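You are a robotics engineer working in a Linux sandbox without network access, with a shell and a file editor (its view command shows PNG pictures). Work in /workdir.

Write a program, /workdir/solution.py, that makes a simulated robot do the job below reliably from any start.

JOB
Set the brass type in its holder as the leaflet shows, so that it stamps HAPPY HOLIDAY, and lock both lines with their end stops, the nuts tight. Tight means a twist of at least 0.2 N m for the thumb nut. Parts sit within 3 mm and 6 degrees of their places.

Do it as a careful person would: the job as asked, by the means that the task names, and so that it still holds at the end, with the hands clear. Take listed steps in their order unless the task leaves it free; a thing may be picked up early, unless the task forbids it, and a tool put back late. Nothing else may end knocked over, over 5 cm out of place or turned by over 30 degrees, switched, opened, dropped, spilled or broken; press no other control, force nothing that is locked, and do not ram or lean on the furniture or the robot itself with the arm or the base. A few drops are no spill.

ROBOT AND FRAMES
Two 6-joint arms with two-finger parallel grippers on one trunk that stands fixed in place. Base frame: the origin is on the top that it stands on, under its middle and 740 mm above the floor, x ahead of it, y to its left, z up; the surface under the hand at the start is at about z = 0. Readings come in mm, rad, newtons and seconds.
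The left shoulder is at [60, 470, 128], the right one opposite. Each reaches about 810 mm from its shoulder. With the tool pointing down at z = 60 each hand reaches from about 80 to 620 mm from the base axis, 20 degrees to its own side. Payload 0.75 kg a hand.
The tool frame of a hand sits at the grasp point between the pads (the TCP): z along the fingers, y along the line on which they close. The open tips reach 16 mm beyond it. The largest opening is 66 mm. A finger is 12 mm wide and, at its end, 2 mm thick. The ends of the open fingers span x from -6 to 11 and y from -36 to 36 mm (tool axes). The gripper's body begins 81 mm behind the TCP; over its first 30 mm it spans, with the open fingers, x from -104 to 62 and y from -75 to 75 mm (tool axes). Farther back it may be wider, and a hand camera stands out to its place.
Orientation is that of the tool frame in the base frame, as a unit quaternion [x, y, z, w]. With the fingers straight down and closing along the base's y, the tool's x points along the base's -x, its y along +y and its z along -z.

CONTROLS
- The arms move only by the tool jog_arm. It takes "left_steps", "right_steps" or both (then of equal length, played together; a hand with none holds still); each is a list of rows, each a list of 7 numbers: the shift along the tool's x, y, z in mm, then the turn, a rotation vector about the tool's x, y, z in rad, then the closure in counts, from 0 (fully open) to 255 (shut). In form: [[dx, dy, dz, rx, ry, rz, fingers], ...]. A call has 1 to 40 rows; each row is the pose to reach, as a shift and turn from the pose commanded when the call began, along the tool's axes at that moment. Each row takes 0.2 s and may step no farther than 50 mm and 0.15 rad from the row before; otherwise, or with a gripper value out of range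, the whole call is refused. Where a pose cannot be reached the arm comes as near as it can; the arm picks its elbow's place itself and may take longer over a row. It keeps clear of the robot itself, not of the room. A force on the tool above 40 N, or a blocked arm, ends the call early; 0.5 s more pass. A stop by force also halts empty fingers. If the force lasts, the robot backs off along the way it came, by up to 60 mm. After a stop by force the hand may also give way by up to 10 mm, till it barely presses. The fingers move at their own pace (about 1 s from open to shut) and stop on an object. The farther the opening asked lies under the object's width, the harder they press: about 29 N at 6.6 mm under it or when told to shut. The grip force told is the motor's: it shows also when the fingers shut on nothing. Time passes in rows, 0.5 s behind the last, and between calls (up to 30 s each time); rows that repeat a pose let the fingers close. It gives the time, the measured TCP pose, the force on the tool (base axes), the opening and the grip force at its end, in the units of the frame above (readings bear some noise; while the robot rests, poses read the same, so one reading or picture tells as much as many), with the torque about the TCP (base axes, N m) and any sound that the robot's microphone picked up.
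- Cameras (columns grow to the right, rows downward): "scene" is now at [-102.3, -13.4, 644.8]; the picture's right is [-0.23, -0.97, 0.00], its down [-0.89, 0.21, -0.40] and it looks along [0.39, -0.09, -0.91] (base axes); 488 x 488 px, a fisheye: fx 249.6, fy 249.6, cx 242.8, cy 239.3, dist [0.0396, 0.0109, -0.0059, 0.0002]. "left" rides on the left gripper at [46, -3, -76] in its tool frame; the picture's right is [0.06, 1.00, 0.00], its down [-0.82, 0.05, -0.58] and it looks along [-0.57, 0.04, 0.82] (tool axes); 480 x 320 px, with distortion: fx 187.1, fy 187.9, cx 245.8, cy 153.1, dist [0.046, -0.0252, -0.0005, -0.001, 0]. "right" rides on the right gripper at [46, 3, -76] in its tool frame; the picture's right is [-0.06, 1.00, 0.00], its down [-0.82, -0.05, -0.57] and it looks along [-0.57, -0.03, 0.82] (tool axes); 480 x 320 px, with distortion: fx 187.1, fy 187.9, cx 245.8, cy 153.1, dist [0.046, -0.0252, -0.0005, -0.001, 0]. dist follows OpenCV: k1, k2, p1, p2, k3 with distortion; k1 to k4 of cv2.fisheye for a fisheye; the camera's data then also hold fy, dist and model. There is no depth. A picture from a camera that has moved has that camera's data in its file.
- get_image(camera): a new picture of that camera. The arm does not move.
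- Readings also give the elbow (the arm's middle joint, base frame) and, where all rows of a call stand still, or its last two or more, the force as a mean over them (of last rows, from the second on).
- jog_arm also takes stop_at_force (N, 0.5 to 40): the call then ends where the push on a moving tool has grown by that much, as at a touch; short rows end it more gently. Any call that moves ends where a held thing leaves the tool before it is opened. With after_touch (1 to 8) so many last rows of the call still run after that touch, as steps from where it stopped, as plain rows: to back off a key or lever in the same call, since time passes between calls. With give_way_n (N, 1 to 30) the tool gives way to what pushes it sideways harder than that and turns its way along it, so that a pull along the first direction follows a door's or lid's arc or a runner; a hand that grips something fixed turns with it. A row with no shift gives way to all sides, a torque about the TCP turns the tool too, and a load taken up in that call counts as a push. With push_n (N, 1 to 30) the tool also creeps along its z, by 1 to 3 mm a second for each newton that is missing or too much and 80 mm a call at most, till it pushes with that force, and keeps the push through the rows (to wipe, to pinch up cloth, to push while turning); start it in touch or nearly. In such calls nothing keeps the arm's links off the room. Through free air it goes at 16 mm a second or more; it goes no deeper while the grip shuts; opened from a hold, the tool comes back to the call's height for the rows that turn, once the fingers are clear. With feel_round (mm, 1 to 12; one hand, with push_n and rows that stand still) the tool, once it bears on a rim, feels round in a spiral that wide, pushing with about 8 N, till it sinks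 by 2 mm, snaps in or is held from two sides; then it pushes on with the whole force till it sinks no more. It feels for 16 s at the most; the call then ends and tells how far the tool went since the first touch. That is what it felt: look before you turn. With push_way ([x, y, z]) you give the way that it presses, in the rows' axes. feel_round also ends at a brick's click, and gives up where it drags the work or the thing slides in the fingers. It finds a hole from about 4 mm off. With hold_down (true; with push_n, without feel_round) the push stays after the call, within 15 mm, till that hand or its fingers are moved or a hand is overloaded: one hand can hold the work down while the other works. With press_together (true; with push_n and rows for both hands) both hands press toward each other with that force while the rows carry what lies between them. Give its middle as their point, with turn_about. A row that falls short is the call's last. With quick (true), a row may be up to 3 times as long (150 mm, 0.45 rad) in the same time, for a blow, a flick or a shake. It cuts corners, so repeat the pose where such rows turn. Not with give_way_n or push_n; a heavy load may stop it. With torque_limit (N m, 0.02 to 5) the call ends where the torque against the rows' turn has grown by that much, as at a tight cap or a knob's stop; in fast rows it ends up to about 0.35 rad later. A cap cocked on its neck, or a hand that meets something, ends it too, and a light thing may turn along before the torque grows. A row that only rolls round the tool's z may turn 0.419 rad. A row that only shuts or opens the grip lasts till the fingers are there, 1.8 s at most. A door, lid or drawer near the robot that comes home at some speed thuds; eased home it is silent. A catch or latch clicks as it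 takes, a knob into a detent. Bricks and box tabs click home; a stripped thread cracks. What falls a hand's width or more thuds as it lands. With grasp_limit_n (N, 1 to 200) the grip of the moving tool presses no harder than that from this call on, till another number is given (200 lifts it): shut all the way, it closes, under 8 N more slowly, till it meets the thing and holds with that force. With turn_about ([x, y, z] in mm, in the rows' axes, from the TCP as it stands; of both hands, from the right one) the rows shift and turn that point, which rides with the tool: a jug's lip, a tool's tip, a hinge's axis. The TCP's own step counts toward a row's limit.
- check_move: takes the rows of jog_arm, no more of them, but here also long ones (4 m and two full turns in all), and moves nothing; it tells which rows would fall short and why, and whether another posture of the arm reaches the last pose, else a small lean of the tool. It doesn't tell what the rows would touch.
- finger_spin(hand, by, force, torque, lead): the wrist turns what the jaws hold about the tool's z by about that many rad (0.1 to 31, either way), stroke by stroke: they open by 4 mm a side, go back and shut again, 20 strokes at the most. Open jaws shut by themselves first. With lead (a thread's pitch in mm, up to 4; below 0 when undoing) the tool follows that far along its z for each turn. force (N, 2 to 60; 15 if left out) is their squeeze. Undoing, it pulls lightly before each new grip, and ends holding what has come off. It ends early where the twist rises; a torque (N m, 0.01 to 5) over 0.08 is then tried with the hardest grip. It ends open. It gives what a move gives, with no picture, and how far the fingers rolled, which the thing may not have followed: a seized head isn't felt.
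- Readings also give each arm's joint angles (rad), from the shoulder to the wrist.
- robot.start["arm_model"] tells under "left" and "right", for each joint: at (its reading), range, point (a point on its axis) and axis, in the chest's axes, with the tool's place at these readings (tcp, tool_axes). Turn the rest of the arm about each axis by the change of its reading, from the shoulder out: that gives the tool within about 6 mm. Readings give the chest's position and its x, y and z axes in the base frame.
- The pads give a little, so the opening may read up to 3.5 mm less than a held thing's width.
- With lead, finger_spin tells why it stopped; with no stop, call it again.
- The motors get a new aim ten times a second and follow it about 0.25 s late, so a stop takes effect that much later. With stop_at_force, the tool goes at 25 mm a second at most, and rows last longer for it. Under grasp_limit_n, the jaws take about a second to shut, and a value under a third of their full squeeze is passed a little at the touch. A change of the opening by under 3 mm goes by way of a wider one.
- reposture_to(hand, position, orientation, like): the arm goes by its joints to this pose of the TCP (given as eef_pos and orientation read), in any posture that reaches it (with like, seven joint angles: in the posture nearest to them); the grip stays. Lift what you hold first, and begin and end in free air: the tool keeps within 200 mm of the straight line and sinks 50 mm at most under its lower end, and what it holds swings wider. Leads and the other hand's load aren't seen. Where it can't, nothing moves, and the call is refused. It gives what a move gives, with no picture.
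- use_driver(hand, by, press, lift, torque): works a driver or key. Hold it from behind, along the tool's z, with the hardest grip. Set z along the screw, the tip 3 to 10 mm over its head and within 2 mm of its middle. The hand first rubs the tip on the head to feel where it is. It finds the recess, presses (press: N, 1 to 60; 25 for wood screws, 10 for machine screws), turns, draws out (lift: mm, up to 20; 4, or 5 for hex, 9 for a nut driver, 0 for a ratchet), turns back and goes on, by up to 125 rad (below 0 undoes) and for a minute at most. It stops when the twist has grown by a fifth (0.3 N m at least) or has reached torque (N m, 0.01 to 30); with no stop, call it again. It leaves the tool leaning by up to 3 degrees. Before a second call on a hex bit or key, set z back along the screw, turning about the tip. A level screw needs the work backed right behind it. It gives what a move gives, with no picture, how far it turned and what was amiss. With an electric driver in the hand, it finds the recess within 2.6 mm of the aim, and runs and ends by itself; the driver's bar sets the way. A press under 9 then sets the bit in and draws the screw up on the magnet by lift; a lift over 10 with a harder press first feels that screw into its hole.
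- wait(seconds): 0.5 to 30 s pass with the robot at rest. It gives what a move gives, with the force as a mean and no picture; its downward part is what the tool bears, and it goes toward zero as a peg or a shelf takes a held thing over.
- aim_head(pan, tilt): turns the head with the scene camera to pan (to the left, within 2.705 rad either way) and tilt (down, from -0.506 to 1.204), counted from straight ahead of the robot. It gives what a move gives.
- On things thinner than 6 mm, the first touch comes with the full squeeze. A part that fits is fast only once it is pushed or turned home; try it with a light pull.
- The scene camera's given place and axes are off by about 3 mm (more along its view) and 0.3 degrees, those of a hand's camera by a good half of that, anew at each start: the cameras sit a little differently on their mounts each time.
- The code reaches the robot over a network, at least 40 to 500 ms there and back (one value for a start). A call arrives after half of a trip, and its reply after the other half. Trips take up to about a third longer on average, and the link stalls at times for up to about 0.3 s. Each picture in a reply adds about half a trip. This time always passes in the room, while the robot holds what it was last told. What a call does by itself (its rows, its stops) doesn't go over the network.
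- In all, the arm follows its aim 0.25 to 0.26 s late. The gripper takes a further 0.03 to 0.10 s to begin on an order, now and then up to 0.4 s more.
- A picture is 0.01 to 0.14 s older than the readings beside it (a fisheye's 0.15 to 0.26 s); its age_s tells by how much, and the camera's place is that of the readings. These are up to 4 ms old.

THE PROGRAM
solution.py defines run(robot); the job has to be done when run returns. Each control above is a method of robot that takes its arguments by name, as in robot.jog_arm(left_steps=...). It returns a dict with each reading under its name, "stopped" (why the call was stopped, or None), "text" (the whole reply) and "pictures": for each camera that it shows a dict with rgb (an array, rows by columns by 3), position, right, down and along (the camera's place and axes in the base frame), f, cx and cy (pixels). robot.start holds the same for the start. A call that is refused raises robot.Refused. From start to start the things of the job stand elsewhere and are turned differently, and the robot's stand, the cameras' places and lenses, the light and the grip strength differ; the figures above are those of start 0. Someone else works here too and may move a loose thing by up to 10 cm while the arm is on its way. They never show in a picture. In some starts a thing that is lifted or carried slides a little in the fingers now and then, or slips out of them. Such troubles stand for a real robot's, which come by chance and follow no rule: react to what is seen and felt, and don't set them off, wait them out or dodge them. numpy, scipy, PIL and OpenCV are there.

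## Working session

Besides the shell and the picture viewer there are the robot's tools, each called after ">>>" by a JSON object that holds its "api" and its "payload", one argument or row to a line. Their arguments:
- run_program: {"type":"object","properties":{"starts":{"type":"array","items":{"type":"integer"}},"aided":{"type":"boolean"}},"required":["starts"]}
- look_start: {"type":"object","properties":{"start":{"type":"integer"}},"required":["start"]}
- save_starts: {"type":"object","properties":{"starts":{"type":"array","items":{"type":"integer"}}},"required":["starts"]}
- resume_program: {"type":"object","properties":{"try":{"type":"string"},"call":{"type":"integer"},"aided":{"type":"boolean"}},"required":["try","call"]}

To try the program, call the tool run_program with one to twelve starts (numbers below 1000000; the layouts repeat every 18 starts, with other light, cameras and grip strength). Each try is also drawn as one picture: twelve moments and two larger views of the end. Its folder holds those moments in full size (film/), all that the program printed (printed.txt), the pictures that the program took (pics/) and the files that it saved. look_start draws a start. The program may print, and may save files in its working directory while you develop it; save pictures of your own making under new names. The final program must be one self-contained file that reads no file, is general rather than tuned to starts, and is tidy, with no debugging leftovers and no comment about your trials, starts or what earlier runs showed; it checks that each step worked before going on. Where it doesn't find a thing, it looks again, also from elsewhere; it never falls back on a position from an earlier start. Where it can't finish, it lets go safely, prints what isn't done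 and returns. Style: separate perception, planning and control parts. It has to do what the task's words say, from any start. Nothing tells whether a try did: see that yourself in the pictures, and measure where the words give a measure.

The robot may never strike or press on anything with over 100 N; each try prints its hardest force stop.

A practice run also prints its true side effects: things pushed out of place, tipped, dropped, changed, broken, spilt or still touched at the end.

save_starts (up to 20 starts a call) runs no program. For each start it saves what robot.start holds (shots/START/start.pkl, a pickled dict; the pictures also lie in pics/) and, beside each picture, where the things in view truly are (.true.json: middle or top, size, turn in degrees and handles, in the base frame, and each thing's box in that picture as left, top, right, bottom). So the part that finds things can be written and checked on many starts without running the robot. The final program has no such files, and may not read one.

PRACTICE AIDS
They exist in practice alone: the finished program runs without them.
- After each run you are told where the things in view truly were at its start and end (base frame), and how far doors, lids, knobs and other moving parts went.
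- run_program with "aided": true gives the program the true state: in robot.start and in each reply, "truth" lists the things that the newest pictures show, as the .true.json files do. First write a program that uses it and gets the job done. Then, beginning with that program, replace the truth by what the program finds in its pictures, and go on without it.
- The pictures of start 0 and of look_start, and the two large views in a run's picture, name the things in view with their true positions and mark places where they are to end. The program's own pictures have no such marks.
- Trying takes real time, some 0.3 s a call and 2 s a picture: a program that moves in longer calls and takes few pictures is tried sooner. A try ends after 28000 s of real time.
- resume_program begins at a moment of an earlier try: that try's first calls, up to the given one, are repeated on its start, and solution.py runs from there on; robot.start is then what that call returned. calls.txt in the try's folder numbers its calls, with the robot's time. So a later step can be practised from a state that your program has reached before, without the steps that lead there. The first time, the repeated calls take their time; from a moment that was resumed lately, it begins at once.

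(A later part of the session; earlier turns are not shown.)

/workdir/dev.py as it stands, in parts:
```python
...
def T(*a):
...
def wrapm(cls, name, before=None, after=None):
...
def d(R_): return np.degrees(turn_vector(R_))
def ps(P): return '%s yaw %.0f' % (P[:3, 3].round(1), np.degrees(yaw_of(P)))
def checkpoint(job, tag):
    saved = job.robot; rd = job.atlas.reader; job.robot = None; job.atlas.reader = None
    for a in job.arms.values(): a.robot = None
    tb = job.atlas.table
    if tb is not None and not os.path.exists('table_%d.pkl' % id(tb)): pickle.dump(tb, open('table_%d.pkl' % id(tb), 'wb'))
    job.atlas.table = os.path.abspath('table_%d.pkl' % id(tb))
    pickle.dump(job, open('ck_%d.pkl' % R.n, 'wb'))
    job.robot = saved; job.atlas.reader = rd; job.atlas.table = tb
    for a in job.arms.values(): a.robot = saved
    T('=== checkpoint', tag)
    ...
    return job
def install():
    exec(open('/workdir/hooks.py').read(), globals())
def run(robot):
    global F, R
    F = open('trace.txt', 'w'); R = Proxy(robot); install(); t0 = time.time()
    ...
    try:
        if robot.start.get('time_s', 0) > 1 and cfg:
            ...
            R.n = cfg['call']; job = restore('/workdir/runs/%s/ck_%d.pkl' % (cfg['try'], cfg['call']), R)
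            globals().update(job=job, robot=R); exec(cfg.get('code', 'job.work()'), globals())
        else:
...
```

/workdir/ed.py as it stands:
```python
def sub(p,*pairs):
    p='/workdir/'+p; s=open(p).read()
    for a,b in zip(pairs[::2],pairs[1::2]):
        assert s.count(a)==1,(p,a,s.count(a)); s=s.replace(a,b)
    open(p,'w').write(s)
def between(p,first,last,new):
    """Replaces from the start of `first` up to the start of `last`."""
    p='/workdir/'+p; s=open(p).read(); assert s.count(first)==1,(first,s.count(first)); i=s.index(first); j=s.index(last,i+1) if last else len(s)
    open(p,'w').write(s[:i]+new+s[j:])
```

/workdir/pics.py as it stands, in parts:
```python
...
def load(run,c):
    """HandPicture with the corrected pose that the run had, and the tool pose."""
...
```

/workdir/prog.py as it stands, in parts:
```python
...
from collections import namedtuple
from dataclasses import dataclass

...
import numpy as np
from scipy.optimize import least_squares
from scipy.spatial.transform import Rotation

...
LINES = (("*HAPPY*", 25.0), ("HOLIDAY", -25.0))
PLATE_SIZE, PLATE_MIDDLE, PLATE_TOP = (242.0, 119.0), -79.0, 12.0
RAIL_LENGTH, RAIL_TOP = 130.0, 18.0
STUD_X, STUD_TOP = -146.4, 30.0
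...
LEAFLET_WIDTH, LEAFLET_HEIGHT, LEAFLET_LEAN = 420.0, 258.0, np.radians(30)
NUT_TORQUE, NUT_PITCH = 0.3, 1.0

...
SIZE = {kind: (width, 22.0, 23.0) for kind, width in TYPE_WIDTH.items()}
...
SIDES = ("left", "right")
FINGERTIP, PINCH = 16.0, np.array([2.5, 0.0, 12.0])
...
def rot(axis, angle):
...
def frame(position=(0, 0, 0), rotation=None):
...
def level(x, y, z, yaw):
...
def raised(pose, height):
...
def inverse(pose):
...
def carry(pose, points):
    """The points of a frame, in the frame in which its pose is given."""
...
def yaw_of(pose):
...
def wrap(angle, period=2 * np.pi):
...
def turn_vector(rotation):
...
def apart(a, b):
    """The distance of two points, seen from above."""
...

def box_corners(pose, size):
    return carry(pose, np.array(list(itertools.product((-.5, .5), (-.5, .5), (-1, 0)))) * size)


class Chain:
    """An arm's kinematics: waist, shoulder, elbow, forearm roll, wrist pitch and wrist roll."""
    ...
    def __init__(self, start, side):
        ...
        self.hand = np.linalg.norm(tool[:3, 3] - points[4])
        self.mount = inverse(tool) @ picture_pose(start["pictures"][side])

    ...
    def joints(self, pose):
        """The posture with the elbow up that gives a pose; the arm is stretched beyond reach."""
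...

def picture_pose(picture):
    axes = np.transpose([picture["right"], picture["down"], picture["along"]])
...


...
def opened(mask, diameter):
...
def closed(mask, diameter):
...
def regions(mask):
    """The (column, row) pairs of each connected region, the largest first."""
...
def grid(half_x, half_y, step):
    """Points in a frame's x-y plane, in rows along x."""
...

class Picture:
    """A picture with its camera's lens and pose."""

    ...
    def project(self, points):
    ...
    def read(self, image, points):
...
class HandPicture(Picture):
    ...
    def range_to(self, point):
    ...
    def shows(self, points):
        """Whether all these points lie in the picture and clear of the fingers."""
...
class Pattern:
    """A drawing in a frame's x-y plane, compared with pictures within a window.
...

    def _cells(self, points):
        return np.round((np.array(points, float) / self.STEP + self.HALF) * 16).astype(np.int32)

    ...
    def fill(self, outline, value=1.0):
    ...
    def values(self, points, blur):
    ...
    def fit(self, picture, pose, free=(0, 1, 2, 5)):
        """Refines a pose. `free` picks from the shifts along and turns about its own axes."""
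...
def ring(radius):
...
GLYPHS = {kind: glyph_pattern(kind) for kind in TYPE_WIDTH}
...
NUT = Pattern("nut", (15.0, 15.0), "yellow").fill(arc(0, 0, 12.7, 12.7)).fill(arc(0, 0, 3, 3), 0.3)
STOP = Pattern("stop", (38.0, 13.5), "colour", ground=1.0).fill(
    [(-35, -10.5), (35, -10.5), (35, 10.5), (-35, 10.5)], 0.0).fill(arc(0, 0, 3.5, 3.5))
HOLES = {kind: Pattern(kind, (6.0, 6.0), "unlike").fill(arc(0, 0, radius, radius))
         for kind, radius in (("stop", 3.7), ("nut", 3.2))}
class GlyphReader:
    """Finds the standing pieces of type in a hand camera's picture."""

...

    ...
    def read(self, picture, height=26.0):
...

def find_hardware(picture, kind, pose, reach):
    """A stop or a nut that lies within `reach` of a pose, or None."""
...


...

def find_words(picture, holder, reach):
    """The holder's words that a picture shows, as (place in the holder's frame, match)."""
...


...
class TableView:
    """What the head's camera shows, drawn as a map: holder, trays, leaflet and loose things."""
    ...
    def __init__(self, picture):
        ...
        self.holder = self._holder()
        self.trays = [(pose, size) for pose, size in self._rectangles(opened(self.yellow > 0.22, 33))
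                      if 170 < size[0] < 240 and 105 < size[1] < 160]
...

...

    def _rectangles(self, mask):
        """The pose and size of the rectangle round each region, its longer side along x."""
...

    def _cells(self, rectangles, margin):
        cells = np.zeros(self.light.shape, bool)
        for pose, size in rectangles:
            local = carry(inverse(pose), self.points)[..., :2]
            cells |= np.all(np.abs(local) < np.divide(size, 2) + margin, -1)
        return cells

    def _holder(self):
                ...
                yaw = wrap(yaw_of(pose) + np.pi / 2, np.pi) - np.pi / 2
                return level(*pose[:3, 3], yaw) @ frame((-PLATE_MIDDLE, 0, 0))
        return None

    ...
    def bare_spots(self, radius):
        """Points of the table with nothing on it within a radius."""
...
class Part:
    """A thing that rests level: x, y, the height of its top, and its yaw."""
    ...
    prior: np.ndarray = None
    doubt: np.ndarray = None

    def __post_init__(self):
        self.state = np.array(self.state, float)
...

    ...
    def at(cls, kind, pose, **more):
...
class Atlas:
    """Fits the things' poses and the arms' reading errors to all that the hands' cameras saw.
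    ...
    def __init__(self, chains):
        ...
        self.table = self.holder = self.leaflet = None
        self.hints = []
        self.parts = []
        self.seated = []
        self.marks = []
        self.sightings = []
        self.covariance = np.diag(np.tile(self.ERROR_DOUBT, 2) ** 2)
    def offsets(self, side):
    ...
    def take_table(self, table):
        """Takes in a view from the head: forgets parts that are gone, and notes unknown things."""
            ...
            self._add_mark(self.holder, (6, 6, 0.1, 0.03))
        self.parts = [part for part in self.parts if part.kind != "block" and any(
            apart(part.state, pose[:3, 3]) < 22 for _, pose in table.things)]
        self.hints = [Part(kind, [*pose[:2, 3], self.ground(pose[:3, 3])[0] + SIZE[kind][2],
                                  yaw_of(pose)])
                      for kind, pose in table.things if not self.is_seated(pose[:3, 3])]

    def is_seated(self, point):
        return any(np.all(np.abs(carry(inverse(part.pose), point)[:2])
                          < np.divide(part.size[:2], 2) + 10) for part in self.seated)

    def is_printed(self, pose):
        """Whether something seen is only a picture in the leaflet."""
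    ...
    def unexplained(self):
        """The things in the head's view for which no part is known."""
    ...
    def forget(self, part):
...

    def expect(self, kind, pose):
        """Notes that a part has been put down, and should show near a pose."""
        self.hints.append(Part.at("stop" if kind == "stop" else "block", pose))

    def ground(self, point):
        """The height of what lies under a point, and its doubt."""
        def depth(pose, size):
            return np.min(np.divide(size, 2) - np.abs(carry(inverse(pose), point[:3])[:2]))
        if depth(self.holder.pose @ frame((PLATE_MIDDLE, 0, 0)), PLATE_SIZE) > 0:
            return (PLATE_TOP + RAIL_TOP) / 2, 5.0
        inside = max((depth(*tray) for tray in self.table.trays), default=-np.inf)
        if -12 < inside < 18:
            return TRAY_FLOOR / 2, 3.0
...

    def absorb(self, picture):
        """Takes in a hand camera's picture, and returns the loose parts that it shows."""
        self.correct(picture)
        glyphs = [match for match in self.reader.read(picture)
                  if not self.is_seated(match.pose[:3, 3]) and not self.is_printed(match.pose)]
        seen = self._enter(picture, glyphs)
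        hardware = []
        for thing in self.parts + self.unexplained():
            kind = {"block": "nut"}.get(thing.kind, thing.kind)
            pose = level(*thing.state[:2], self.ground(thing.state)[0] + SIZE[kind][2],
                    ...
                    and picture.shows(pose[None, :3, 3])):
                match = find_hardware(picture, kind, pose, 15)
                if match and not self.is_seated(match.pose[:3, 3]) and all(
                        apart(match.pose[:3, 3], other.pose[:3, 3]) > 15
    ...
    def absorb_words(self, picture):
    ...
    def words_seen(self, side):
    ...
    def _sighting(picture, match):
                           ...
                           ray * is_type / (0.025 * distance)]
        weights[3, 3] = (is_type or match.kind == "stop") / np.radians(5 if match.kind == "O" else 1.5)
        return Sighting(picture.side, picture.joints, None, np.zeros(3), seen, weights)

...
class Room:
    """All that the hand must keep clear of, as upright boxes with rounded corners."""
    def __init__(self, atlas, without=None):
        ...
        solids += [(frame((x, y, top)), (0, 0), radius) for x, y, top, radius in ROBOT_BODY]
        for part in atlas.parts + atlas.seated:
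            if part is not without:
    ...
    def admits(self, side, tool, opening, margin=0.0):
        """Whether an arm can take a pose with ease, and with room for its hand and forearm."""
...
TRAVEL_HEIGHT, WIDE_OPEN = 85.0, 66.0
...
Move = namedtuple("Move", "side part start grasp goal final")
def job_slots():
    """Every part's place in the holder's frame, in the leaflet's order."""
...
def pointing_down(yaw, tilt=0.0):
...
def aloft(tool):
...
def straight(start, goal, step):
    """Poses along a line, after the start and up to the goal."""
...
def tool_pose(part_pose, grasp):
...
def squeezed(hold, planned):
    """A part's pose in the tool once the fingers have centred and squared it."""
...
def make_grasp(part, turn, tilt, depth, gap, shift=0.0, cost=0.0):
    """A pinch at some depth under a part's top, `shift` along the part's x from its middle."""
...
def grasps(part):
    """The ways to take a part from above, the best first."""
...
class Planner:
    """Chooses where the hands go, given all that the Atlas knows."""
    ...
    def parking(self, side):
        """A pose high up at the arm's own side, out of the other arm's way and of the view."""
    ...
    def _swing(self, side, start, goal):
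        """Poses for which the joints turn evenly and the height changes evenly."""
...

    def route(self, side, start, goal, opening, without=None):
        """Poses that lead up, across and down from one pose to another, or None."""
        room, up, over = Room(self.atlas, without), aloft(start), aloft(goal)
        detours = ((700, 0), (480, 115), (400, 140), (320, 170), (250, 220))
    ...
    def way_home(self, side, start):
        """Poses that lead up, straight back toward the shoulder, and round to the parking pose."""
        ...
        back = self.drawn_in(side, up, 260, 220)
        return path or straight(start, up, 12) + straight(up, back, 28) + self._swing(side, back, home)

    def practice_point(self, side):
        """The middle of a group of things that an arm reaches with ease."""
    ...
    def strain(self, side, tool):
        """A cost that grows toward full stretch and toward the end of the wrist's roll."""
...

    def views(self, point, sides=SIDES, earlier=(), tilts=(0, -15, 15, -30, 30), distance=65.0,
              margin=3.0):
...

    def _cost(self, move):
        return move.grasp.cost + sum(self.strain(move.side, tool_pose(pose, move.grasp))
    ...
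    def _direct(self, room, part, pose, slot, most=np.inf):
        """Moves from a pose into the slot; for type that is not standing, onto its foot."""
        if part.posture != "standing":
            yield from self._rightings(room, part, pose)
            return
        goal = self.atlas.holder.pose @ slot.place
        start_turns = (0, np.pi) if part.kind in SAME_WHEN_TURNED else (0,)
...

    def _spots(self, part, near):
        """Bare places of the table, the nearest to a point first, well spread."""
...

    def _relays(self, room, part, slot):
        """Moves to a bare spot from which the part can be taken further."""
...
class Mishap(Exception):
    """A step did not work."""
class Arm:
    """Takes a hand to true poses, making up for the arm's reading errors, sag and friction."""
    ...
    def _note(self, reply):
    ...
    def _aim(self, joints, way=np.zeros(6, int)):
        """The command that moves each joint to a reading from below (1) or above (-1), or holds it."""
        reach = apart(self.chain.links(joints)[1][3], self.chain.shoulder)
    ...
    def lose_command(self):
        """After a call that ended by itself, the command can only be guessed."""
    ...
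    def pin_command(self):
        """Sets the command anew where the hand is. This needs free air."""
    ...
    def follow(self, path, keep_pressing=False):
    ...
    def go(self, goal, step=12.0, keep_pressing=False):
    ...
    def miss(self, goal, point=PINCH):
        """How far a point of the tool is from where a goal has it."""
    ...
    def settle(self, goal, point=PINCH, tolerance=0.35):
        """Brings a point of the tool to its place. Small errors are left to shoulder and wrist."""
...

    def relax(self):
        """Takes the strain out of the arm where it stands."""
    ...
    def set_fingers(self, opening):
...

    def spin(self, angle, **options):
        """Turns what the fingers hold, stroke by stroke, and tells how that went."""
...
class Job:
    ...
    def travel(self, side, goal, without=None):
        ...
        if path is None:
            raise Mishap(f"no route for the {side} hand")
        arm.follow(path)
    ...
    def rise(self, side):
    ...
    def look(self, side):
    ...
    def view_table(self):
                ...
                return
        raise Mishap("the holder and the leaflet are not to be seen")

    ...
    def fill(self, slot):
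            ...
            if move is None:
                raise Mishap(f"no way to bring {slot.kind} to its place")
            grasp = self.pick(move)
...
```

```bash
cd /workdir; python3 - <<'E'
from ed import *
# ---------- common
sub('src/1_common.py','NUT_TORQUE, NUT_PITCH = 0.3, 1.0','NUT_PITCH, NUT_TRAVEL = 1.0, 6.0\nTWIST_WANTED, TWIST_ENOUGH = 0.35, 0.26  # N m, with a margin for the wrist\'s own friction',
'def box_corners','''def depth_within(pose, size, points):
    """How far points lie inside a rectangle, seen along its z."""
    return np.min(np.divide(size[:2], 2) - np.abs(carry(inverse(pose), points)[..., :2]), -1)


def box_corners''')
# ---------- pictures
sub('src/2_pictures.py','class Picture:','''def rectangles(points, mask):
    """The pose and size of the rectangle round each region of a grid, its longer side along x."""
    for cells in regions(mask):
        region = points[cells[:, 1], cells[:, 0]]
        corners = cv2.boxPoints(cv2.minAreaRect(np.float32(region[:, :2])))
        short, long = sorted(np.diff(corners[:3], axis=0), key=np.linalg.norm)
        size = np.linalg.norm([long, short], axis=1) + apart(points[0, 0], points[0, 1])
        yield level(*corners.mean(0), region[0, 2], np.arctan2(long[1], long[0])), size


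class Picture:''')
between('src/2_pictures.py','STOP = Pattern','HOLES =','''STOPS = [Pattern("stop", (38.0, 13.5), channel, ground=1.0).fill(
    [(-35, -10.5), (35, -10.5), (35, 10.5), (-35, 10.5)], 0.0) for channel in ("colour", "light")]
''')
between('src/2_pictures.py','def find_hardware','def find_words','''def find_stop(picture, pose, reach, on_steel=False):
    """A stop that lies within `reach` of a pose, or None."""
    pattern = STOPS[on_steel]
    turned = [pattern.search(picture, pose @ level(0, 0, 0, yaw), reach)
              for yaw in np.radians((-14, -7, 0, 7, 14))]
    match = pattern.fit(picture, max(turned, key=lambda match: match.score).pose, free=(0, 1, 5))
    good = match.score > (0.6 if on_steel else 0.78)
    return match if good and picture.shows(box_corners(match.pose, (74, 25, 0))) else None


def find_nut(picture, pose, reach):
    """A nut that lies within `reach` of a pose, or None."""
    match = NUT.fit(picture, NUT.search(picture, pose, reach).pose, free=(0, 1))
    face = picture.read(picture.rgb, carry(match.pose, ring(8)))
    good = match.score > 0.85 and np.all(face[:, 0] > 1.5 * face[:, 2])
    return match if good and picture.shows(NUT.outline(match.pose)) else None


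def find_mark(picture, kind, pose, free=(0, 1)):
    """How a part's glyph or hole lies from where a pose has it, or None if it is not near."""
    if kind in HOLES:
        face = np.median(picture.read(picture.rgb, carry(pose, ring(7))), 0)
        picture.channel["unlike"] = np.minimum(
            np.linalg.norm(np.log(picture.rgb / face), axis=-1), 0.6)
    pattern, least = (HOLES[kind], 0.7) if kind in HOLES else (GLYPHS[kind], 0.82)
    match = pattern.fit(picture, pattern.search(picture, pose, 5).pose, free)
    return inverse(pose) @ match.pose if match.score > least else None


def find_blocks(picture, point, reach, known):
    """The rectangles round blocks of brass near a point that are none of the known parts."""
    red, green, blue = np.moveaxis(np.log(picture.rgb), -1, 0)
    brass = np.float32((red + green) / 2 - blue > 0.7)
    for part in known:
        if apart(part.state, point) < reach + 60:
            corners = picture.project(box_corners(raised(part.pose, 1.5), np.add(part.size, 3)))
            cv2.fillConvexPoly(brass, cv2.convexHull(np.int32(corners.round())), 0.0)
    points = point + grid(reach, reach, 0.5)
    mask = opened(closed(picture.read(brass, points) > 0.5, 5), 13)
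    return [(pose, size) for pose, size in rectangles(points, mask)
            if 15 < size[0] < 45 and size[1] > 7 and picture.shows(box_corners(pose, (*size, 0)))]


def find_side_glyph(picture, face, kinds):
    """The glyph on a lying block's side: `face` lies at that side's foot, with x pointing out.

    Gives the kind, the block's width and height, and the height of the glyph's middle.
    """
    found = []
    for kind, quarters in itertools.product(kinds, range(4)):
        width, height = SIZE[kind][:2][::-1] if quarters % 2 else SIZE[kind][:2]
        upright = rot("z", np.pi / 2) @ rot("x", np.pi / 2) @ rot("z", quarters * np.pi / 2)
        pose, pattern = face @ frame((0, 0, height / 2), upright), GLYPHS[kind]
        match = pattern.fit(picture, pattern.search(picture, pose, 6).pose, free=(0, 1, 5))
        found.append((match.score, kind, width, height, match.pose[2, 3]))
    return max(found)[1:] if max(found)[0] > 0.78 else None


''')
# ---------- table
between('src/3_table.py','    def _rectangles','    def _cells','')
s=open('src/3_table.py').read().replace('self._rectangles(','rectangles(self.points, '); open('src/3_table.py','w').write(s)
sub('src/3_table.py','''    def _cells(self, rectangles, margin):
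        cells = np.zeros(self.light.shape, bool)
        for pose, size in rectangles:
            local = carry(inverse(pose), self.points)[..., :2]
            cells |= np.all(np.abs(local) < np.divide(size, 2) + margin, -1)
''','''    def _cells(self, outlines, margin):
        cells = np.zeros(self.light.shape, bool)
        for pose, size in outlines:
            cells |= depth_within(pose, size, self.points) > -margin
''','''        self.trays = [(pose, size) for pose, size in rectangles(self.points, opened(self.yellow > 0.22, 33))
                      if 170''','''        wood = opened(self.yellow > 0.22, 33)
        self.trays = [(raised(pose, -self.HEIGHT), size)
                      for pose, size in rectangles(self.points, wood) if 170''',
'return level(*pose[:3, 3], yaw) @','return level(*pose[:2, 3], 0, yaw) @',
'''                for pose, size in rectangles(self.points, opened(closed(dark & self.on_table, 5), 7)):'''[4:],'''            dark = opened(closed(dark & self.on_table, 5), 7)
            for pose, size in rectangles(self.points, dark):''')
# ---------- atlas
sub('src/4_atlas.py','from dataclasses' if 0 else '''    doubt: np.ndarray = None
''','''    doubt: np.ndarray = None
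    views: list = field(default_factory=list)
''','        self.seated = []\n','        self.seated = {}\n',
'''        self.parts = [part for part in self.parts if part.kind != "block" and any(
''','''        self.parts = [part for part in self.parts if part.posture == "standing" and any(
''','''        return any(np.all(np.abs(carry(inverse(part.pose), point)[:2])
                          < np.divide(part.size[:2], 2) + 10) for part in self.seated)
''','''        return any(depth_within(part.pose, part.size, point) > -margin
                   for part in self.seated.values())

    def on_holder(self, point, margin=0.0):
        plate = self.holder.pose @ frame((PLATE_MIDDLE, 0, 0))
        return depth_within(plate, PLATE_SIZE, point[:3]) > -margin

    def known(self):
        return self.parts + list(self.seated.values())
''','def is_seated(self, point):','def is_seated(self, point, margin=3.0):',
'if not self.is_seated(pose[:3, 3])]\n\n    def is_seated','if not self.is_seated(pose[:3, 3], 10)]\n\n    def is_seated',
'''    def expect(self, kind, pose):
        """Notes that a part has been put down, and should show near a pose."""
        self.hints.append(Part.at("stop" if kind == "stop" else "block", pose))
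''','''    def expect(self, kind, pose):
        """Notes that something should show near a pose."""
        kind = "stop" if kind == "stop" else "block"
        top = self.ground(pose[:3, 3])[0] + SIZE[kind][2]
        self.hints.append(Part(kind, [*pose[:2, 3], top, yaw_of(pose)]))
''','''        self.hints = [Part(kind, [*pose[:2, 3], self.ground(pose[:3, 3])[0] + SIZE[kind][2],
                                  yaw_of(pose)])
                      for kind, pose in table.things if not self.is_seated(pose[:3, 3], 10)]
''','''        self.hints = []
        for kind, pose in table.things:
            if not self.is_seated(pose[:3, 3], 10):
                self.expect(kind, pose)
''','''        def depth(pose, size):
            return np.min(np.divide(size, 2) - np.abs(carry(inverse(pose), point[:3])[:2]))
        if depth(self.holder.pose @ frame((PLATE_MIDDLE, 0, 0)), PLATE_SIZE) > 0:
            return (PLATE_TOP + RAIL_TOP) / 2, 5.0
        inside = max((depth(*tray) for tray in self.table.trays), default=-np.inf)
''','''        if self.on_holder(point):
            return (PLATE_TOP + RAIL_TOP) / 2, 3.0
        inside = max((depth_within(*tray, point[:3]) for tray in self.table.trays), default=-np.inf)
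''','''                match = find_hardware(picture, kind, pose, 15)
''','''                match = (find_nut(picture, pose, 15) if kind == "nut" else
                         find_stop(picture, pose, 15, self.on_holder(thing.state)))
''','''        for thing in self.parts + self.unexplained():
''','''        for thing in [part for part in self.parts if part in self.marks] + self.unexplained():
''','''        weights[3, 3] = (is_type or match.kind == "stop") / np.radians(5 if match.kind == "O" else 1.5)
''','''        if is_type or match.kind == "stop":
            weights[3, 3] = 1 / np.radians(5 if match.kind == "O" else 1.5)
''')
sub('src/1_common.py','from dataclasses import dataclass','from dataclasses import dataclass, field','from scipy.optimize import least_squares\n','')
sub('src/4_atlas.py','return depth_within(plate, PLATE_SIZE, point[:3]) > -margin','return bool(depth_within(plate, PLATE_SIZE, point[:3]) > -margin)')
# ---------- plan
sub('src/5_plan.py','for part in atlas.parts + atlas.seated:','for part in atlas.known():',
'''        return path or straight(start, up, 12) + straight(up, back, 28) + self._swing(side, back, home)
''','''        return path or (straight(start, up, 12) + straight(up, back, 28)
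                        + self._swing(side, back, home))
''','def route(self, side, start, goal, opening, without=None):','def route(self, side, start, goal, opening):','Room(self.atlas, without), aloft(start)','Room(self.atlas), aloft(start)')
between('src/5_plan.py','    def views(','    def _cost','''    def views(self, point, sides=SIDES, earlier=(), yaws=range(0, 360, 30),
              tilts=(0, -15, 15, -30, 30), aim=(0, 0, 68), margin=3.0):
        """Poses that put a point at `aim` in the tool's frame, unlike earlier ones if they can."""
        room, found = Room(self.atlas), []
        for side, yaw, tilt in itertools.product(sides, yaws, tilts):
            tool = frame(point, pointing_down(*np.radians([yaw, tilt]))) @ inverse(frame(aim))
            novelty = min([2.0] + [np.linalg.norm(turn_vector(tool[:3, :3] @ pose[:3, :3].T))
                                   for pose in earlier])
            found.append((self.strain(side, tool) + abs(tilt) / 40 - 1.5 * novelty, side, tool))
        return ((side, tool) for _, side, tool in sorted(found, key=lambda view: view[0])
                if room.admits(side, tool, WIDE_OPEN, margin))

    def stroke(self, side, tool, opening):
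        """The least and the greatest roll of the wrist to which a hand can turn where it is."""
        room, roll = Room(self.atlas), self.chains[side].joints(tool)[5]
        ends = []
        for step in (-0.1, 0.1):
            end = roll
            while abs(end + step) < 2.8 and room.admits(
                    side, tool @ level(0, 0, 0, end + step - roll), opening):
                end += step
            ends.append(end)
        return ends

    @staticmethod
    def can_grasp(room, side, pose, grasp, margin=0.0):
        tool = tool_pose(pose, grasp)
        return (room.admits(side, tool, grasp.width + 2 * grasp.gap, margin)
                and room.admits(side, aloft(tool), WIDE_OPEN, margin))

    def moves(self, parts, slot, to_slot=True):
        """Moves that bring one of these parts to a slot, or else nearer to it; the best first."""
        rooms = {part: Room(self.atlas, part) for part in parts}
        standing = [part for part in parts if part.posture == "standing"]
        direct = [move for part in standing * to_slot for move in
                  itertools.islice(self._direct(rooms[part], part, part.pose, slot), 12)]
        found = itertools.chain(
            sorted(direct, key=self._cost),
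            *(self._relays(rooms[part], part, slot) for part in standing),
            *(self._rightings(rooms[part], part) for part in parts if part not in standing))
        return filter(self._has_routes, found)

    def _has_routes(self, move):
        start, goal = (aloft(tool_pose(pose, move.grasp)) for pose in (move.start, move.goal))
        return (self.route(move.side, self.parking(move.side), start, WIDE_OPEN)
                and self.route(move.side, start, goal, move.grasp.width))

''')
sub('src/5_plan.py','''        """Moves from a pose into the slot; for type that is not standing, onto its foot."""
        if part.posture != "standing":
            yield from self._rightings(room, part, pose)
            return
''','''        """Moves from a pose into the slot."""
''')
between('src/5_plan.py','    def _relays',None,'''    def rests(self, room, side, grasp, spots, posed):
        """For each spot, the poses in which a hand can put a part there, the easiest first."""
        for spot in spots:
            goals = sorted((level(*spot, 0, yaw) @ posed for yaw in np.radians(range(0, 360, 30))),
                           key=lambda goal: self.strain(side, tool_pose(goal, grasp)))
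            yield (goal for goal in goals if self.can_grasp(room, side, goal, grasp))

    def aside(self, side, part, grasp, near):
        """Poses on bare spots in which a held part can be put down as it was."""
        return itertools.chain.from_iterable(self.rests(
            Room(self.atlas), side, grasp, self._spots(part, near), frame((0, 0, part.size[2]))))

    def _relays(self, room, part, slot):
        """Moves to a bare spot from which the part can be taken further."""
        starts = list(itertools.islice(
            ((side, grasp) for grasp in grasps(part) for side in SIDES
             if self.can_grasp(room, side, part.pose, grasp)), 6))
        spots = self._spots(part, (self.atlas.holder.pose @ slot.place)[:3, 3])
        for most, (side, grasp) in itertools.product((0.5, 3.0), starts):
            for goals in self.rests(room, side, grasp, spots, frame((0, 0, part.size[2]))):
                for goal in goals:
                    if next(self._direct(room, part, goal, slot, most), None):
                        yield Move(side, part, part.pose, grasp, goal, False)
                        break

    def _rightings(self, room, part):
        """Moves that tip a lying block over the edge of its foot, or else only into the open."""
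        length, _, height = part.size
        spots = self._spots(part, part.state)
        tipped = frame((0, 0, 1), rot("y", np.radians(-78))) @ frame((length / 2, 0, height))
        tipping = [(make_grasp(part, turn, tilt, height - 10.5, gap), tipped)
                   for gap in (7, 4) for turn, tilt in ((0, 36), (180, -42), (0, 26), (180, -32))]
        shifting = [(grasp, frame((0, 0, height))) for grasp in grasps(part)]
        for (grasp, posed), side in itertools.product(tipping + shifting, SIDES):
            if self.can_grasp(room, side, part.pose, grasp):
                for goals in self.rests(room, side, grasp, spots, posed):
                    for goal in itertools.islice(goals, 1):
                        yield Move(side, part, part.pose, grasp, goal, False)
''')
# ---------- arm
between('src/6_arm.py','    def spin(','    def picture','''    def roll(self, angle, step=0.4, **limit):
        """Rolls the hand about its axis. Gives the twist that it meets, or None if that stops it."""
        count = int(abs(angle) / step) + 1
        rows = [[0, 0, 0, 0, 0, float(angle * min(row / count, 1)), self.closure]
                for row in range(1, count + 3)]
        reply = self.robot.jog_arm(**{f"{self.side}_steps": rows}, **limit)
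        self._note(reply)
        if reply["stopped"]:
            self.lose_command()
            return None
        self.command = self.command @ level(0, 0, 0, angle)
        return -np.dot(reply[f"{self.side}_ft_torque"], self.pose[:3, 2])

''')
sub('src/6_arm.py','''        """The command that moves each joint to a reading from below (1) or above (-1), or holds it."""''','''        """The command that takes each joint to a reading from below (1) or above (-1)."""''')
E
cat > src/7_job.py <<'E'
# =============================================================================
# Control: getting about and looking
# =============================================================================

FROM_ABOVE = {"tilts": (17,), "aim": (0, 0, 74)}
FROM_ASLANT = {"tilts": (-15, 0, -28), "aim": (-35, 0, 58)}


class Scout:
    """Takes the cameras to where they see, and keeps the Atlas up to date."""

    def __init__(self, robot):
        self.robot = robot
        self.atlas = Atlas({side: Chain(robot.start, side) for side in SIDES})
        self.planner = Planner(self.atlas)
        self.arms = {side: Arm(robot, side, self.atlas) for side in SIDES}

    def travel(self, side, goal):
        for other in SIDES:
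            if other != side:
                self.park(other)
        arm = self.arms[side]
        path = self.planner.route(side, arm.pose, goal, arm.opening)
        if path is None and not self.is_parked(side):
            self.park(side)
            path = self.planner.route(side, arm.pose, goal, arm.opening)
        if path is None:
            raise Mishap(f"no route for the {side} hand")
        arm.follow(path)

    def is_parked(self, side):
        return apart(self.arms[side].pose[:3, 3], self.planner.parking(side)[:3, 3]) < 60

    def park(self, side):
        if not self.is_parked(side):
            self.arms[side].follow(self.planner.way_home(side, self.arms[side].pose))

    def look_at(self, point, earlier=None, **wishes):
        """A picture of a point from the best pose that can be reached, or None."""
        earlier = [] if earlier is None else earlier
        for side, tool in itertools.islice(self.planner.views(point, earlier=earlier, **wishes), 3):
            try:
                self.travel(side, tool)
            except Mishap:
                for arm in self.arms.values():
                    arm.rise()
                continue
            earlier.append(tool)
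            picture = self.arms[side].picture()
            self.atlas.absorb(picture)
            return picture
        earlier.append(np.eye(4))
        return None

    def view_table(self):
        for side in SIDES:
            self.park(side)
        for pan, tilt in ((0, 1.0), (0.2, 1.15), (-0.2, 0.85)):
            self.robot.aim_head(pan=pan, tilt=tilt)
            self.robot.wait(seconds=0.5)
            table = TableView(Picture(self.robot.get_image(camera="scene")["pictures"]["scene"]))
            if ((table.holder is not None or self.atlas.holder)
                    and (table.leaflet is not None or self.atlas.leaflet is not None)):
                self.atlas.take_table(table)
                return
        raise Mishap("the holder and the leaflet are not to be seen")

    def calibrate(self, side):
        """Looks at some type and at the holder from several sides, to learn an arm's errors."""
        point, earlier = self.planner.practice_point(side), []
        for tilts, distance, margin in (((0,), 100, 25), ((20,), 90, 20), ((-20,), 75, 12),
                                        ((0, 10), 68, 5)):
            self.look_at(point, earlier, sides=[side], tilts=tilts, aim=(0, 0, distance),
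                         margin=margin)
        earlier = []
        for x in (-65, -40, -90, -65, -65):
            self.look_at(carry(self.atlas.holder.pose, (x, 0, RAIL_TOP)), earlier, sides=[side])
            if self.atlas.words_seen(side) >= 9:
                break

    def look_at_hints(self):
        """Has a close look, or two, at each thing that is not known yet."""
        def worth_a_look(hint):
            stops = sum(part.kind == "stop" for part in self.atlas.known())
            return len(hint.views) < 2 and (hint.kind != "stop" or stops < len(LINES))

        while hints := list(filter(worth_a_look, self.atlas.unexplained())):
            hint = min(hints, key=lambda hint: (hint.kind, min(
                apart(hint.state, arm.pose[:3, 3]) for arm in self.arms.values())))
            self.look_at(hint.state[:3], hint.views)

    def examine(self, hint):
        """Finds out how a block lies whose glyph is not on top, and makes a part of it."""
        point = hint.state[:3] - (0, 0, 4)
        for _ in range(2):
            picture = self.look_at(point, hint.views, **FROM_ABOVE)
            if hint not in self.atlas.unexplained():
                return
            blocks = find_blocks(picture, point, 45, self.atlas.known()) if picture else []
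            if not blocks:
                self.atlas.hints.remove(hint)
                return
            outline, size = min(blocks, key=lambda block: apart(block[0][:3, 3], point))
            hint.state[:2] = point[:2] = outline[:2, 3]
            if apart(picture.pose[:3, 3], point) < 9:
                break
        foot = level(*point[:2], self.atlas.ground(point)[0], yaw_of(outline))
        block = Part.at("block", raised(foot, 23), size=(*size, 23.0), posture="lying")
        for quarters in (0, 2, 1, 3):
            length = size[quarters % 2]
            facing = foot @ level(0, 0, 0, quarters * np.pi / 2)
            yaw = np.degrees(yaw_of(facing)) + 180
            picture = length > 19 and self.look_at(
                carry(facing, (10, 0, 10)), yaws=(yaw, yaw - 25, yaw + 25), **FROM_ASLANT)
            glyph = picture and find_side_glyph(picture, facing @ frame((length / 2, 0, 0)), GLYPHS)
            if glyph:
                kind, width, height, middle = glyph
                if self.atlas.ground(point)[1] < 1:
                    middle = foot[2, 3] + height / 2
                block = Part(kind, [*point[:2], middle + height / 2, yaw_of(facing)],
                             (23.0, width, height), "lying")
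                break
        self.atlas.parts.append(block)

    def look_for_strays(self, point):
        """Looks down on a place for brass that the head's camera has not told apart."""
        picture = self.look_at(point, **FROM_ABOVE)
        for pose, _ in find_blocks(picture, point, 70, self.atlas.known()) if picture else []:
            if all(apart(pose[:3, 3], hint.state) > 20 for hint in self.atlas.unexplained()):
                self.atlas.expect("block", pose)


# =============================================================================
# Control: taking parts and putting them in their places
# =============================================================================

Load = namedtuple("Load", "side part grasp mark")


class Setter:
    """Carries out moves. Each step raises a Mishap if it did not work."""

    def __init__(self, scout):
        self.scout, self.atlas, self.planner = scout, scout.atlas, scout.planner
        self.load = None

    @property
    def arm(self):
        return self.scout.arms[self.load.side]

    def pick(self, move):
        """Takes a part. Tells False if a look from close by calls for a new plan."""
        arm, part, grasp = self.scout.arms[move.side], move.part, move.grasp
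        turn = inverse(part.pose) @ move.start
        self.scout.travel(move.side, aloft(tool_pose(move.start, grasp)))
        seen = self.atlas.absorb(arm.picture())
        if part.posture == "standing" and part not in seen:
            self.atlas.doubt(part)
            return False
        start = part.pose @ turn
        if not self.planner.can_grasp(Room(self.atlas, part), move.side, start, grasp, -0.8):
            return False
        tool = tool_pose(start, grasp)
        arm.set_fingers(grasp.width + 2 * grasp.gap)
        above = raised(tool, part.state[2] + 10 + abs(grasp.tilt) / 8 - carry(tool, PINCH)[2])
        arm.go(above)
        arm.settle(above, tolerance=grasp.gap / 4)
        arm.go(tool, 6)
        arm.settle(tool, tolerance=0.8)
        arm.set_fingers(0)
        self.atlas.forget(part)
        picture = arm.picture()
        grasp = grasp._replace(hold=squeezed(inverse(arm.pose) @ start, grasp.hold))
        self.load = Load(move.side, part, grasp, None)
        if part.posture == "standing":
            offset = find_mark(picture, part.kind, arm.pose @ grasp.hold)
            if offset is None or not -4 < arm.opening - grasp.width < 1:
                self.let_go(grasp.gap)
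                raise Mishap(f"{part.kind} is not between the fingers as it should be")
            self.load = Load(move.side, part, grasp._replace(
                hold=grasp.hold @ frame(offset[:3, 3] * (0.6, 0.6, 0))), grasp.hold @ offset)
        return True

    def is_holding(self):
        return self.load is not None and self.arm.opening > self.load.grasp.width / 2

    def has_slid(self):
        """Whether the held part has left the place that it had between the fingers."""
        picture = self.arm.picture()
        self.atlas.absorb_words(picture)
        if not self.is_holding():
            raise Mishap(f"{self.load.part.kind} has slipped out")
        offset = find_mark(picture, self.load.part.kind, self.arm.pose @ self.load.mark)
        return offset is None or abs(offset[0, 3]) > (1.2 if self.load.part.kind in GLYPHS else 0.6)

    def let_go(self, gap):
        arm, width = self.arm, self.load.grasp.width
        arm.relax()
        arm.set_fingers(width + 2 * gap)
        self.load = None
        arm.rise()
        arm.set_fingers(WIDE_OPEN)

    def put_down(self, goal):
        arm, (side, part, grasp, _) = self.arm, self.load
        tool = tool_pose(goal, grasp)
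        self.scout.travel(side, aloft(tool))
        self.atlas.absorb(arm.picture(), below=50)
        if not self.planner.is_free(part, goal[:3, 3]):
            raise Mishap("something lies on the spot")
        arm.go(raised(tool, 6))
        arm.go(raised(tool, -2), 3)
        self.let_go(7)
        self.atlas.expect(part.kind, goal)
        self.atlas.absorb(arm.picture())

    def put_aside(self):
        """Puts the held part on a bare spot, where it comes to rest squarely."""
        side, part, grasp, _ = self.load
        self.arm.rise()
        for goal in self.planner.aside(side, part, grasp, self.arm.pose[:3, 3]):
            if self.planner.route(side, self.arm.pose, aloft(tool_pose(goal, grasp)), grasp.width):
                return self.put_down(goal)
        return self.put_down(part.pose)

    def insert(self, place, hover, tries):
        """Lowers the held part to a place in the holder's frame, shifted by each of the tries.

        Gives how high it then stands above the place, or None if it had slid in the fingers.
        """
        arm, (side, part, grasp, _) = self.arm, self.load
        foot = carry(grasp.hold, (0, 0, -part.size[2]))

        def held_at(x, y, z):
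            return tool_pose(self.atlas.holder.pose @ frame((x, y, z)) @ place, grasp)

        self.scout.travel(side, held_at(-3 * (part.kind in GLYPHS), 0, hover + 11))
        for x, y in tries:
            if self.has_slid():
                return None
            arm.go(held_at(x, y, hover), 5)
            arm.settle(held_at(x, y, hover), foot, 0.45)
            for z in (hover - 8, -2.5) if hover > 12 else (-2.5,):
                arm.go(held_at(x, y, z), 3)
                height = -arm.miss(held_at(x, y, 0), foot)[2]
                if height > hover - 4.5:
                    break
            if height < 3.0:
                return height
            arm.go(held_at(x, y, hover + 3), 5)
        raise Mishap(f"{part.kind} does not go into its place")

    def set_type(self, slot, line_end):
        """Sets a piece of type a little short of its place, and slides it home."""
        arm, grasp = self.arm, self.load.grasp
        place = frame((line_end - 3.5, 0, 0)) @ slot.place
        height = self.insert(place, 8.5, ((0, 0), (-1, 1.3), (-1, -1.3)))
        if height is None:
            return False
        home = frame((5, 0, height + 0.3)) @ slot.place
        arm.go(tool_pose(self.atlas.holder.pose @ home, grasp), 2)
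        self.let_go(4)
        return True

    def set_stop(self, slot):
        if self.insert(slot.place, STUD_TOP - PLATE_TOP + 2, AROUND_STUD) is None:
            return False
        self.let_go(4)
        return True

    def set_nut(self, slot, goal):
        """Puts a nut on its stud, runs it down stroke by stroke, and tightens it."""
        arm, (side, _, grasp, _) = self.arm, self.load
        place = slot.place @ level(0, 0, 0, yaw_of(goal) - self.atlas.holder.state[3])
        if self.insert(raised(place, NUT_TRAVEL - 1.5), 6.0, AROUND_STUD) is None:
            return False
        self.load = None
        seated = self.atlas.holder.pose @ place @ frame((0, 0, -0.5))
        seated = frame(seated[:3, 3], tool_pose(seated, grasp)[:3, :3]) @ frame((0, 0, -6))
        opening, turned = grasp.width + 11, 0.0
        first, last = self.planner.stroke(side, raised(seated, 1), opening)

        def grip(roll):
            height = max(0.0, NUT_TRAVEL - NUT_PITCH * (turned + 3) / (2 * np.pi))
            tool = raised(seated, height) @ level(0, 0, 0, roll - arm.chain.joints(seated)[5])
            arm.roll(wrap(roll - arm.chain.joints(arm.pose)[5], 4 * np.pi))
            arm.go(tool, 6)
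            arm.settle(tool, (0, 0, 12), 1.2)
            arm.set_fingers(0)
            if abs(arm.opening - grasp.width) > 4:
                raise Mishap("the nut is not between the fingers")

        while turned < 2.2 * np.pi * (NUT_TRAVEL + 3) / NUT_PITCH:
            start = arm.chain.joints(arm.pose)[5]
            nearly_down = (turned + last - start) * NUT_PITCH / (2 * np.pi) > NUT_TRAVEL - 0.7
            twist = arm.roll(last - start, 0.16 if nearly_down else 0.4, torque_limit=0.1)
            turned += arm.chain.joints(arm.pose)[5] - start
            arm.set_fingers(opening)
            if twist is None:
                arm.rise()
                grip(np.clip(arm.chain.joints(arm.pose)[5], first, last - 0.6))
                tight = self.tighten(arm)
                arm.set_fingers(opening)
                if tight:
                    arm.rise()
                    arm.set_fingers(WIDE_OPEN)
                    return True
            grip(first)
        raise Mishap("the nut does not get tight")

    @staticmethod
    def tighten(arm):
        """Turns in small steps till the twist is there or the pads slip. Tells if it was enough."""
        twists, best = [], 0.0
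        while len(twists) < 10 and best < TWIST_WANTED:
            twist = arm.roll(0.045, 0.016)
            if twist is None:
                raise Mishap("the hand was stopped on the nut")
            twists.append(twist)
            best = max(best, sum(twists[-3:]) / 3)
        arm.roll(-0.02, 0.016)
        return best > TWIST_ENOUGH


# =============================================================================
# Control: the job
# =============================================================================

class Job:
    """Fills one slot after the other, checks each, and starts afresh after a mishap."""

    MOST_MISHAPS, MOST_TRIES = 25, 14

    def __init__(self, robot):
        self.robot = robot
        self.scout = Scout(robot)
        self.atlas, self.planner = self.scout.atlas, self.scout.planner
        self.setter = Setter(self.scout)
        self.slots = job_slots()
        self.tries = [0] * len(self.slots)
        self.failures = [0] * len(self.slots)
        self.lines_checked = False

    def open_slots(self):
        return [index for index in range(len(self.slots)) if index not in self.atlas.seated]

    def line_of(self, index):
        """The slots of type in a slot's channel."""
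        return [other for other, slot in enumerate(self.slots)
                if slot.kind in GLYPHS and slot.place[1, 3] == self.slots[index].place[1, 3]]

    # ----- checking

    def offset_of(self, picture, index):
        """How a slot's part lies from its place, or None if the picture does not show it there."""
        kind, pose = self.slots[index].kind, self.atlas.holder.pose @ self.slots[index].place
        if kind == "stop":
            match = find_stop(picture, pose, 3, on_steel=True)
            return match and inverse(pose) @ match.pose
        return find_mark(picture, kind, pose, (0, 1, 5) if kind in GLYPHS else (0, 1))

    def check(self, indices, picture=None):
        """Looks at seated parts, from several sides if need be. Gives those that are amiss."""
        amiss, views = list(indices), {index: [] for index in indices}
        while amiss:
            for index in list(amiss) if picture else []:
                pose = self.atlas.holder.pose @ self.slots[index].place
                if picture.range_to(pose[:3, 3]) < 190 and picture.shows(carry(pose, ring(11))):
                    offset = self.offset_of(picture, index)
                    if offset is not None and apart(offset[:3, 3], (0, 0)) < 2.2 and abs(
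                            yaw_of(offset)) < np.radians(12 if self.slots[index].kind == "O" else 5):
                        self.atlas.seated[index].state[:2] = (pose @ offset)[:2, 3]
                        amiss.remove(index)
            index = next((index for index in amiss if len(views[index]) < 2), None)
            if index is None:
                break
            picture = self.scout.look_at(self.atlas.seated[index].state[:3], views[index])
        return amiss

    def reopen(self, index):
        """Counts a slot's part as loose again, and the type that follows it in its line."""
        later = [other for other in self.line_of(index) if other > index]
        for other in [index] + later:
            if part := self.atlas.seated.pop(other, None):
                self.atlas.expect(part.kind, part.pose)

    def check_type(self):
        for index in self.check([index for index, part in self.atlas.seated.items()
                                 if part.kind in GLYPHS]):
            self.reopen(index)

    def line_end(self, index):
        """How far the last piece of type in a slot's channel stands back from its place."""
        last = max((other for other in self.line_of(index) if other in self.atlas.seated),
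                   default=None)
        if last is None:
            return 0.0
        x = carry(inverse(self.atlas.holder.pose), self.atlas.seated[last].state[:3])[0]
        return min(0.0, x - self.slots[last].place[0, 3])

    # ----- finding

    def candidates(self, kind):
        parts = [part for part in self.atlas.parts if part.kind == kind]
        unread = [part for part in self.atlas.parts if part.kind == "block"]
        return parts or (unread if kind in GLYPHS else [])

    def search(self, kind):
        """Looks for a part, ever more thoroughly, till one is known."""
        def examine_blocks():
            for hint in self.atlas.unexplained():
                if hint.kind == "block" and not any(part.kind == kind for part in self.atlas.parts):
                    self.scout.examine(hint)

        def sweep():
            for point in self.planner.hiding_places():
                if not self.candidates(kind):
                    self.scout.look_for_strays(point)
                    self.scout.look_at_hints()
                    examine_blocks()

        for step in (self.scout.look_at_hints, self.scout.view_table, self.scout.look_at_hints,
                     examine_blocks, sweep):
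            if self.candidates(kind):
                break
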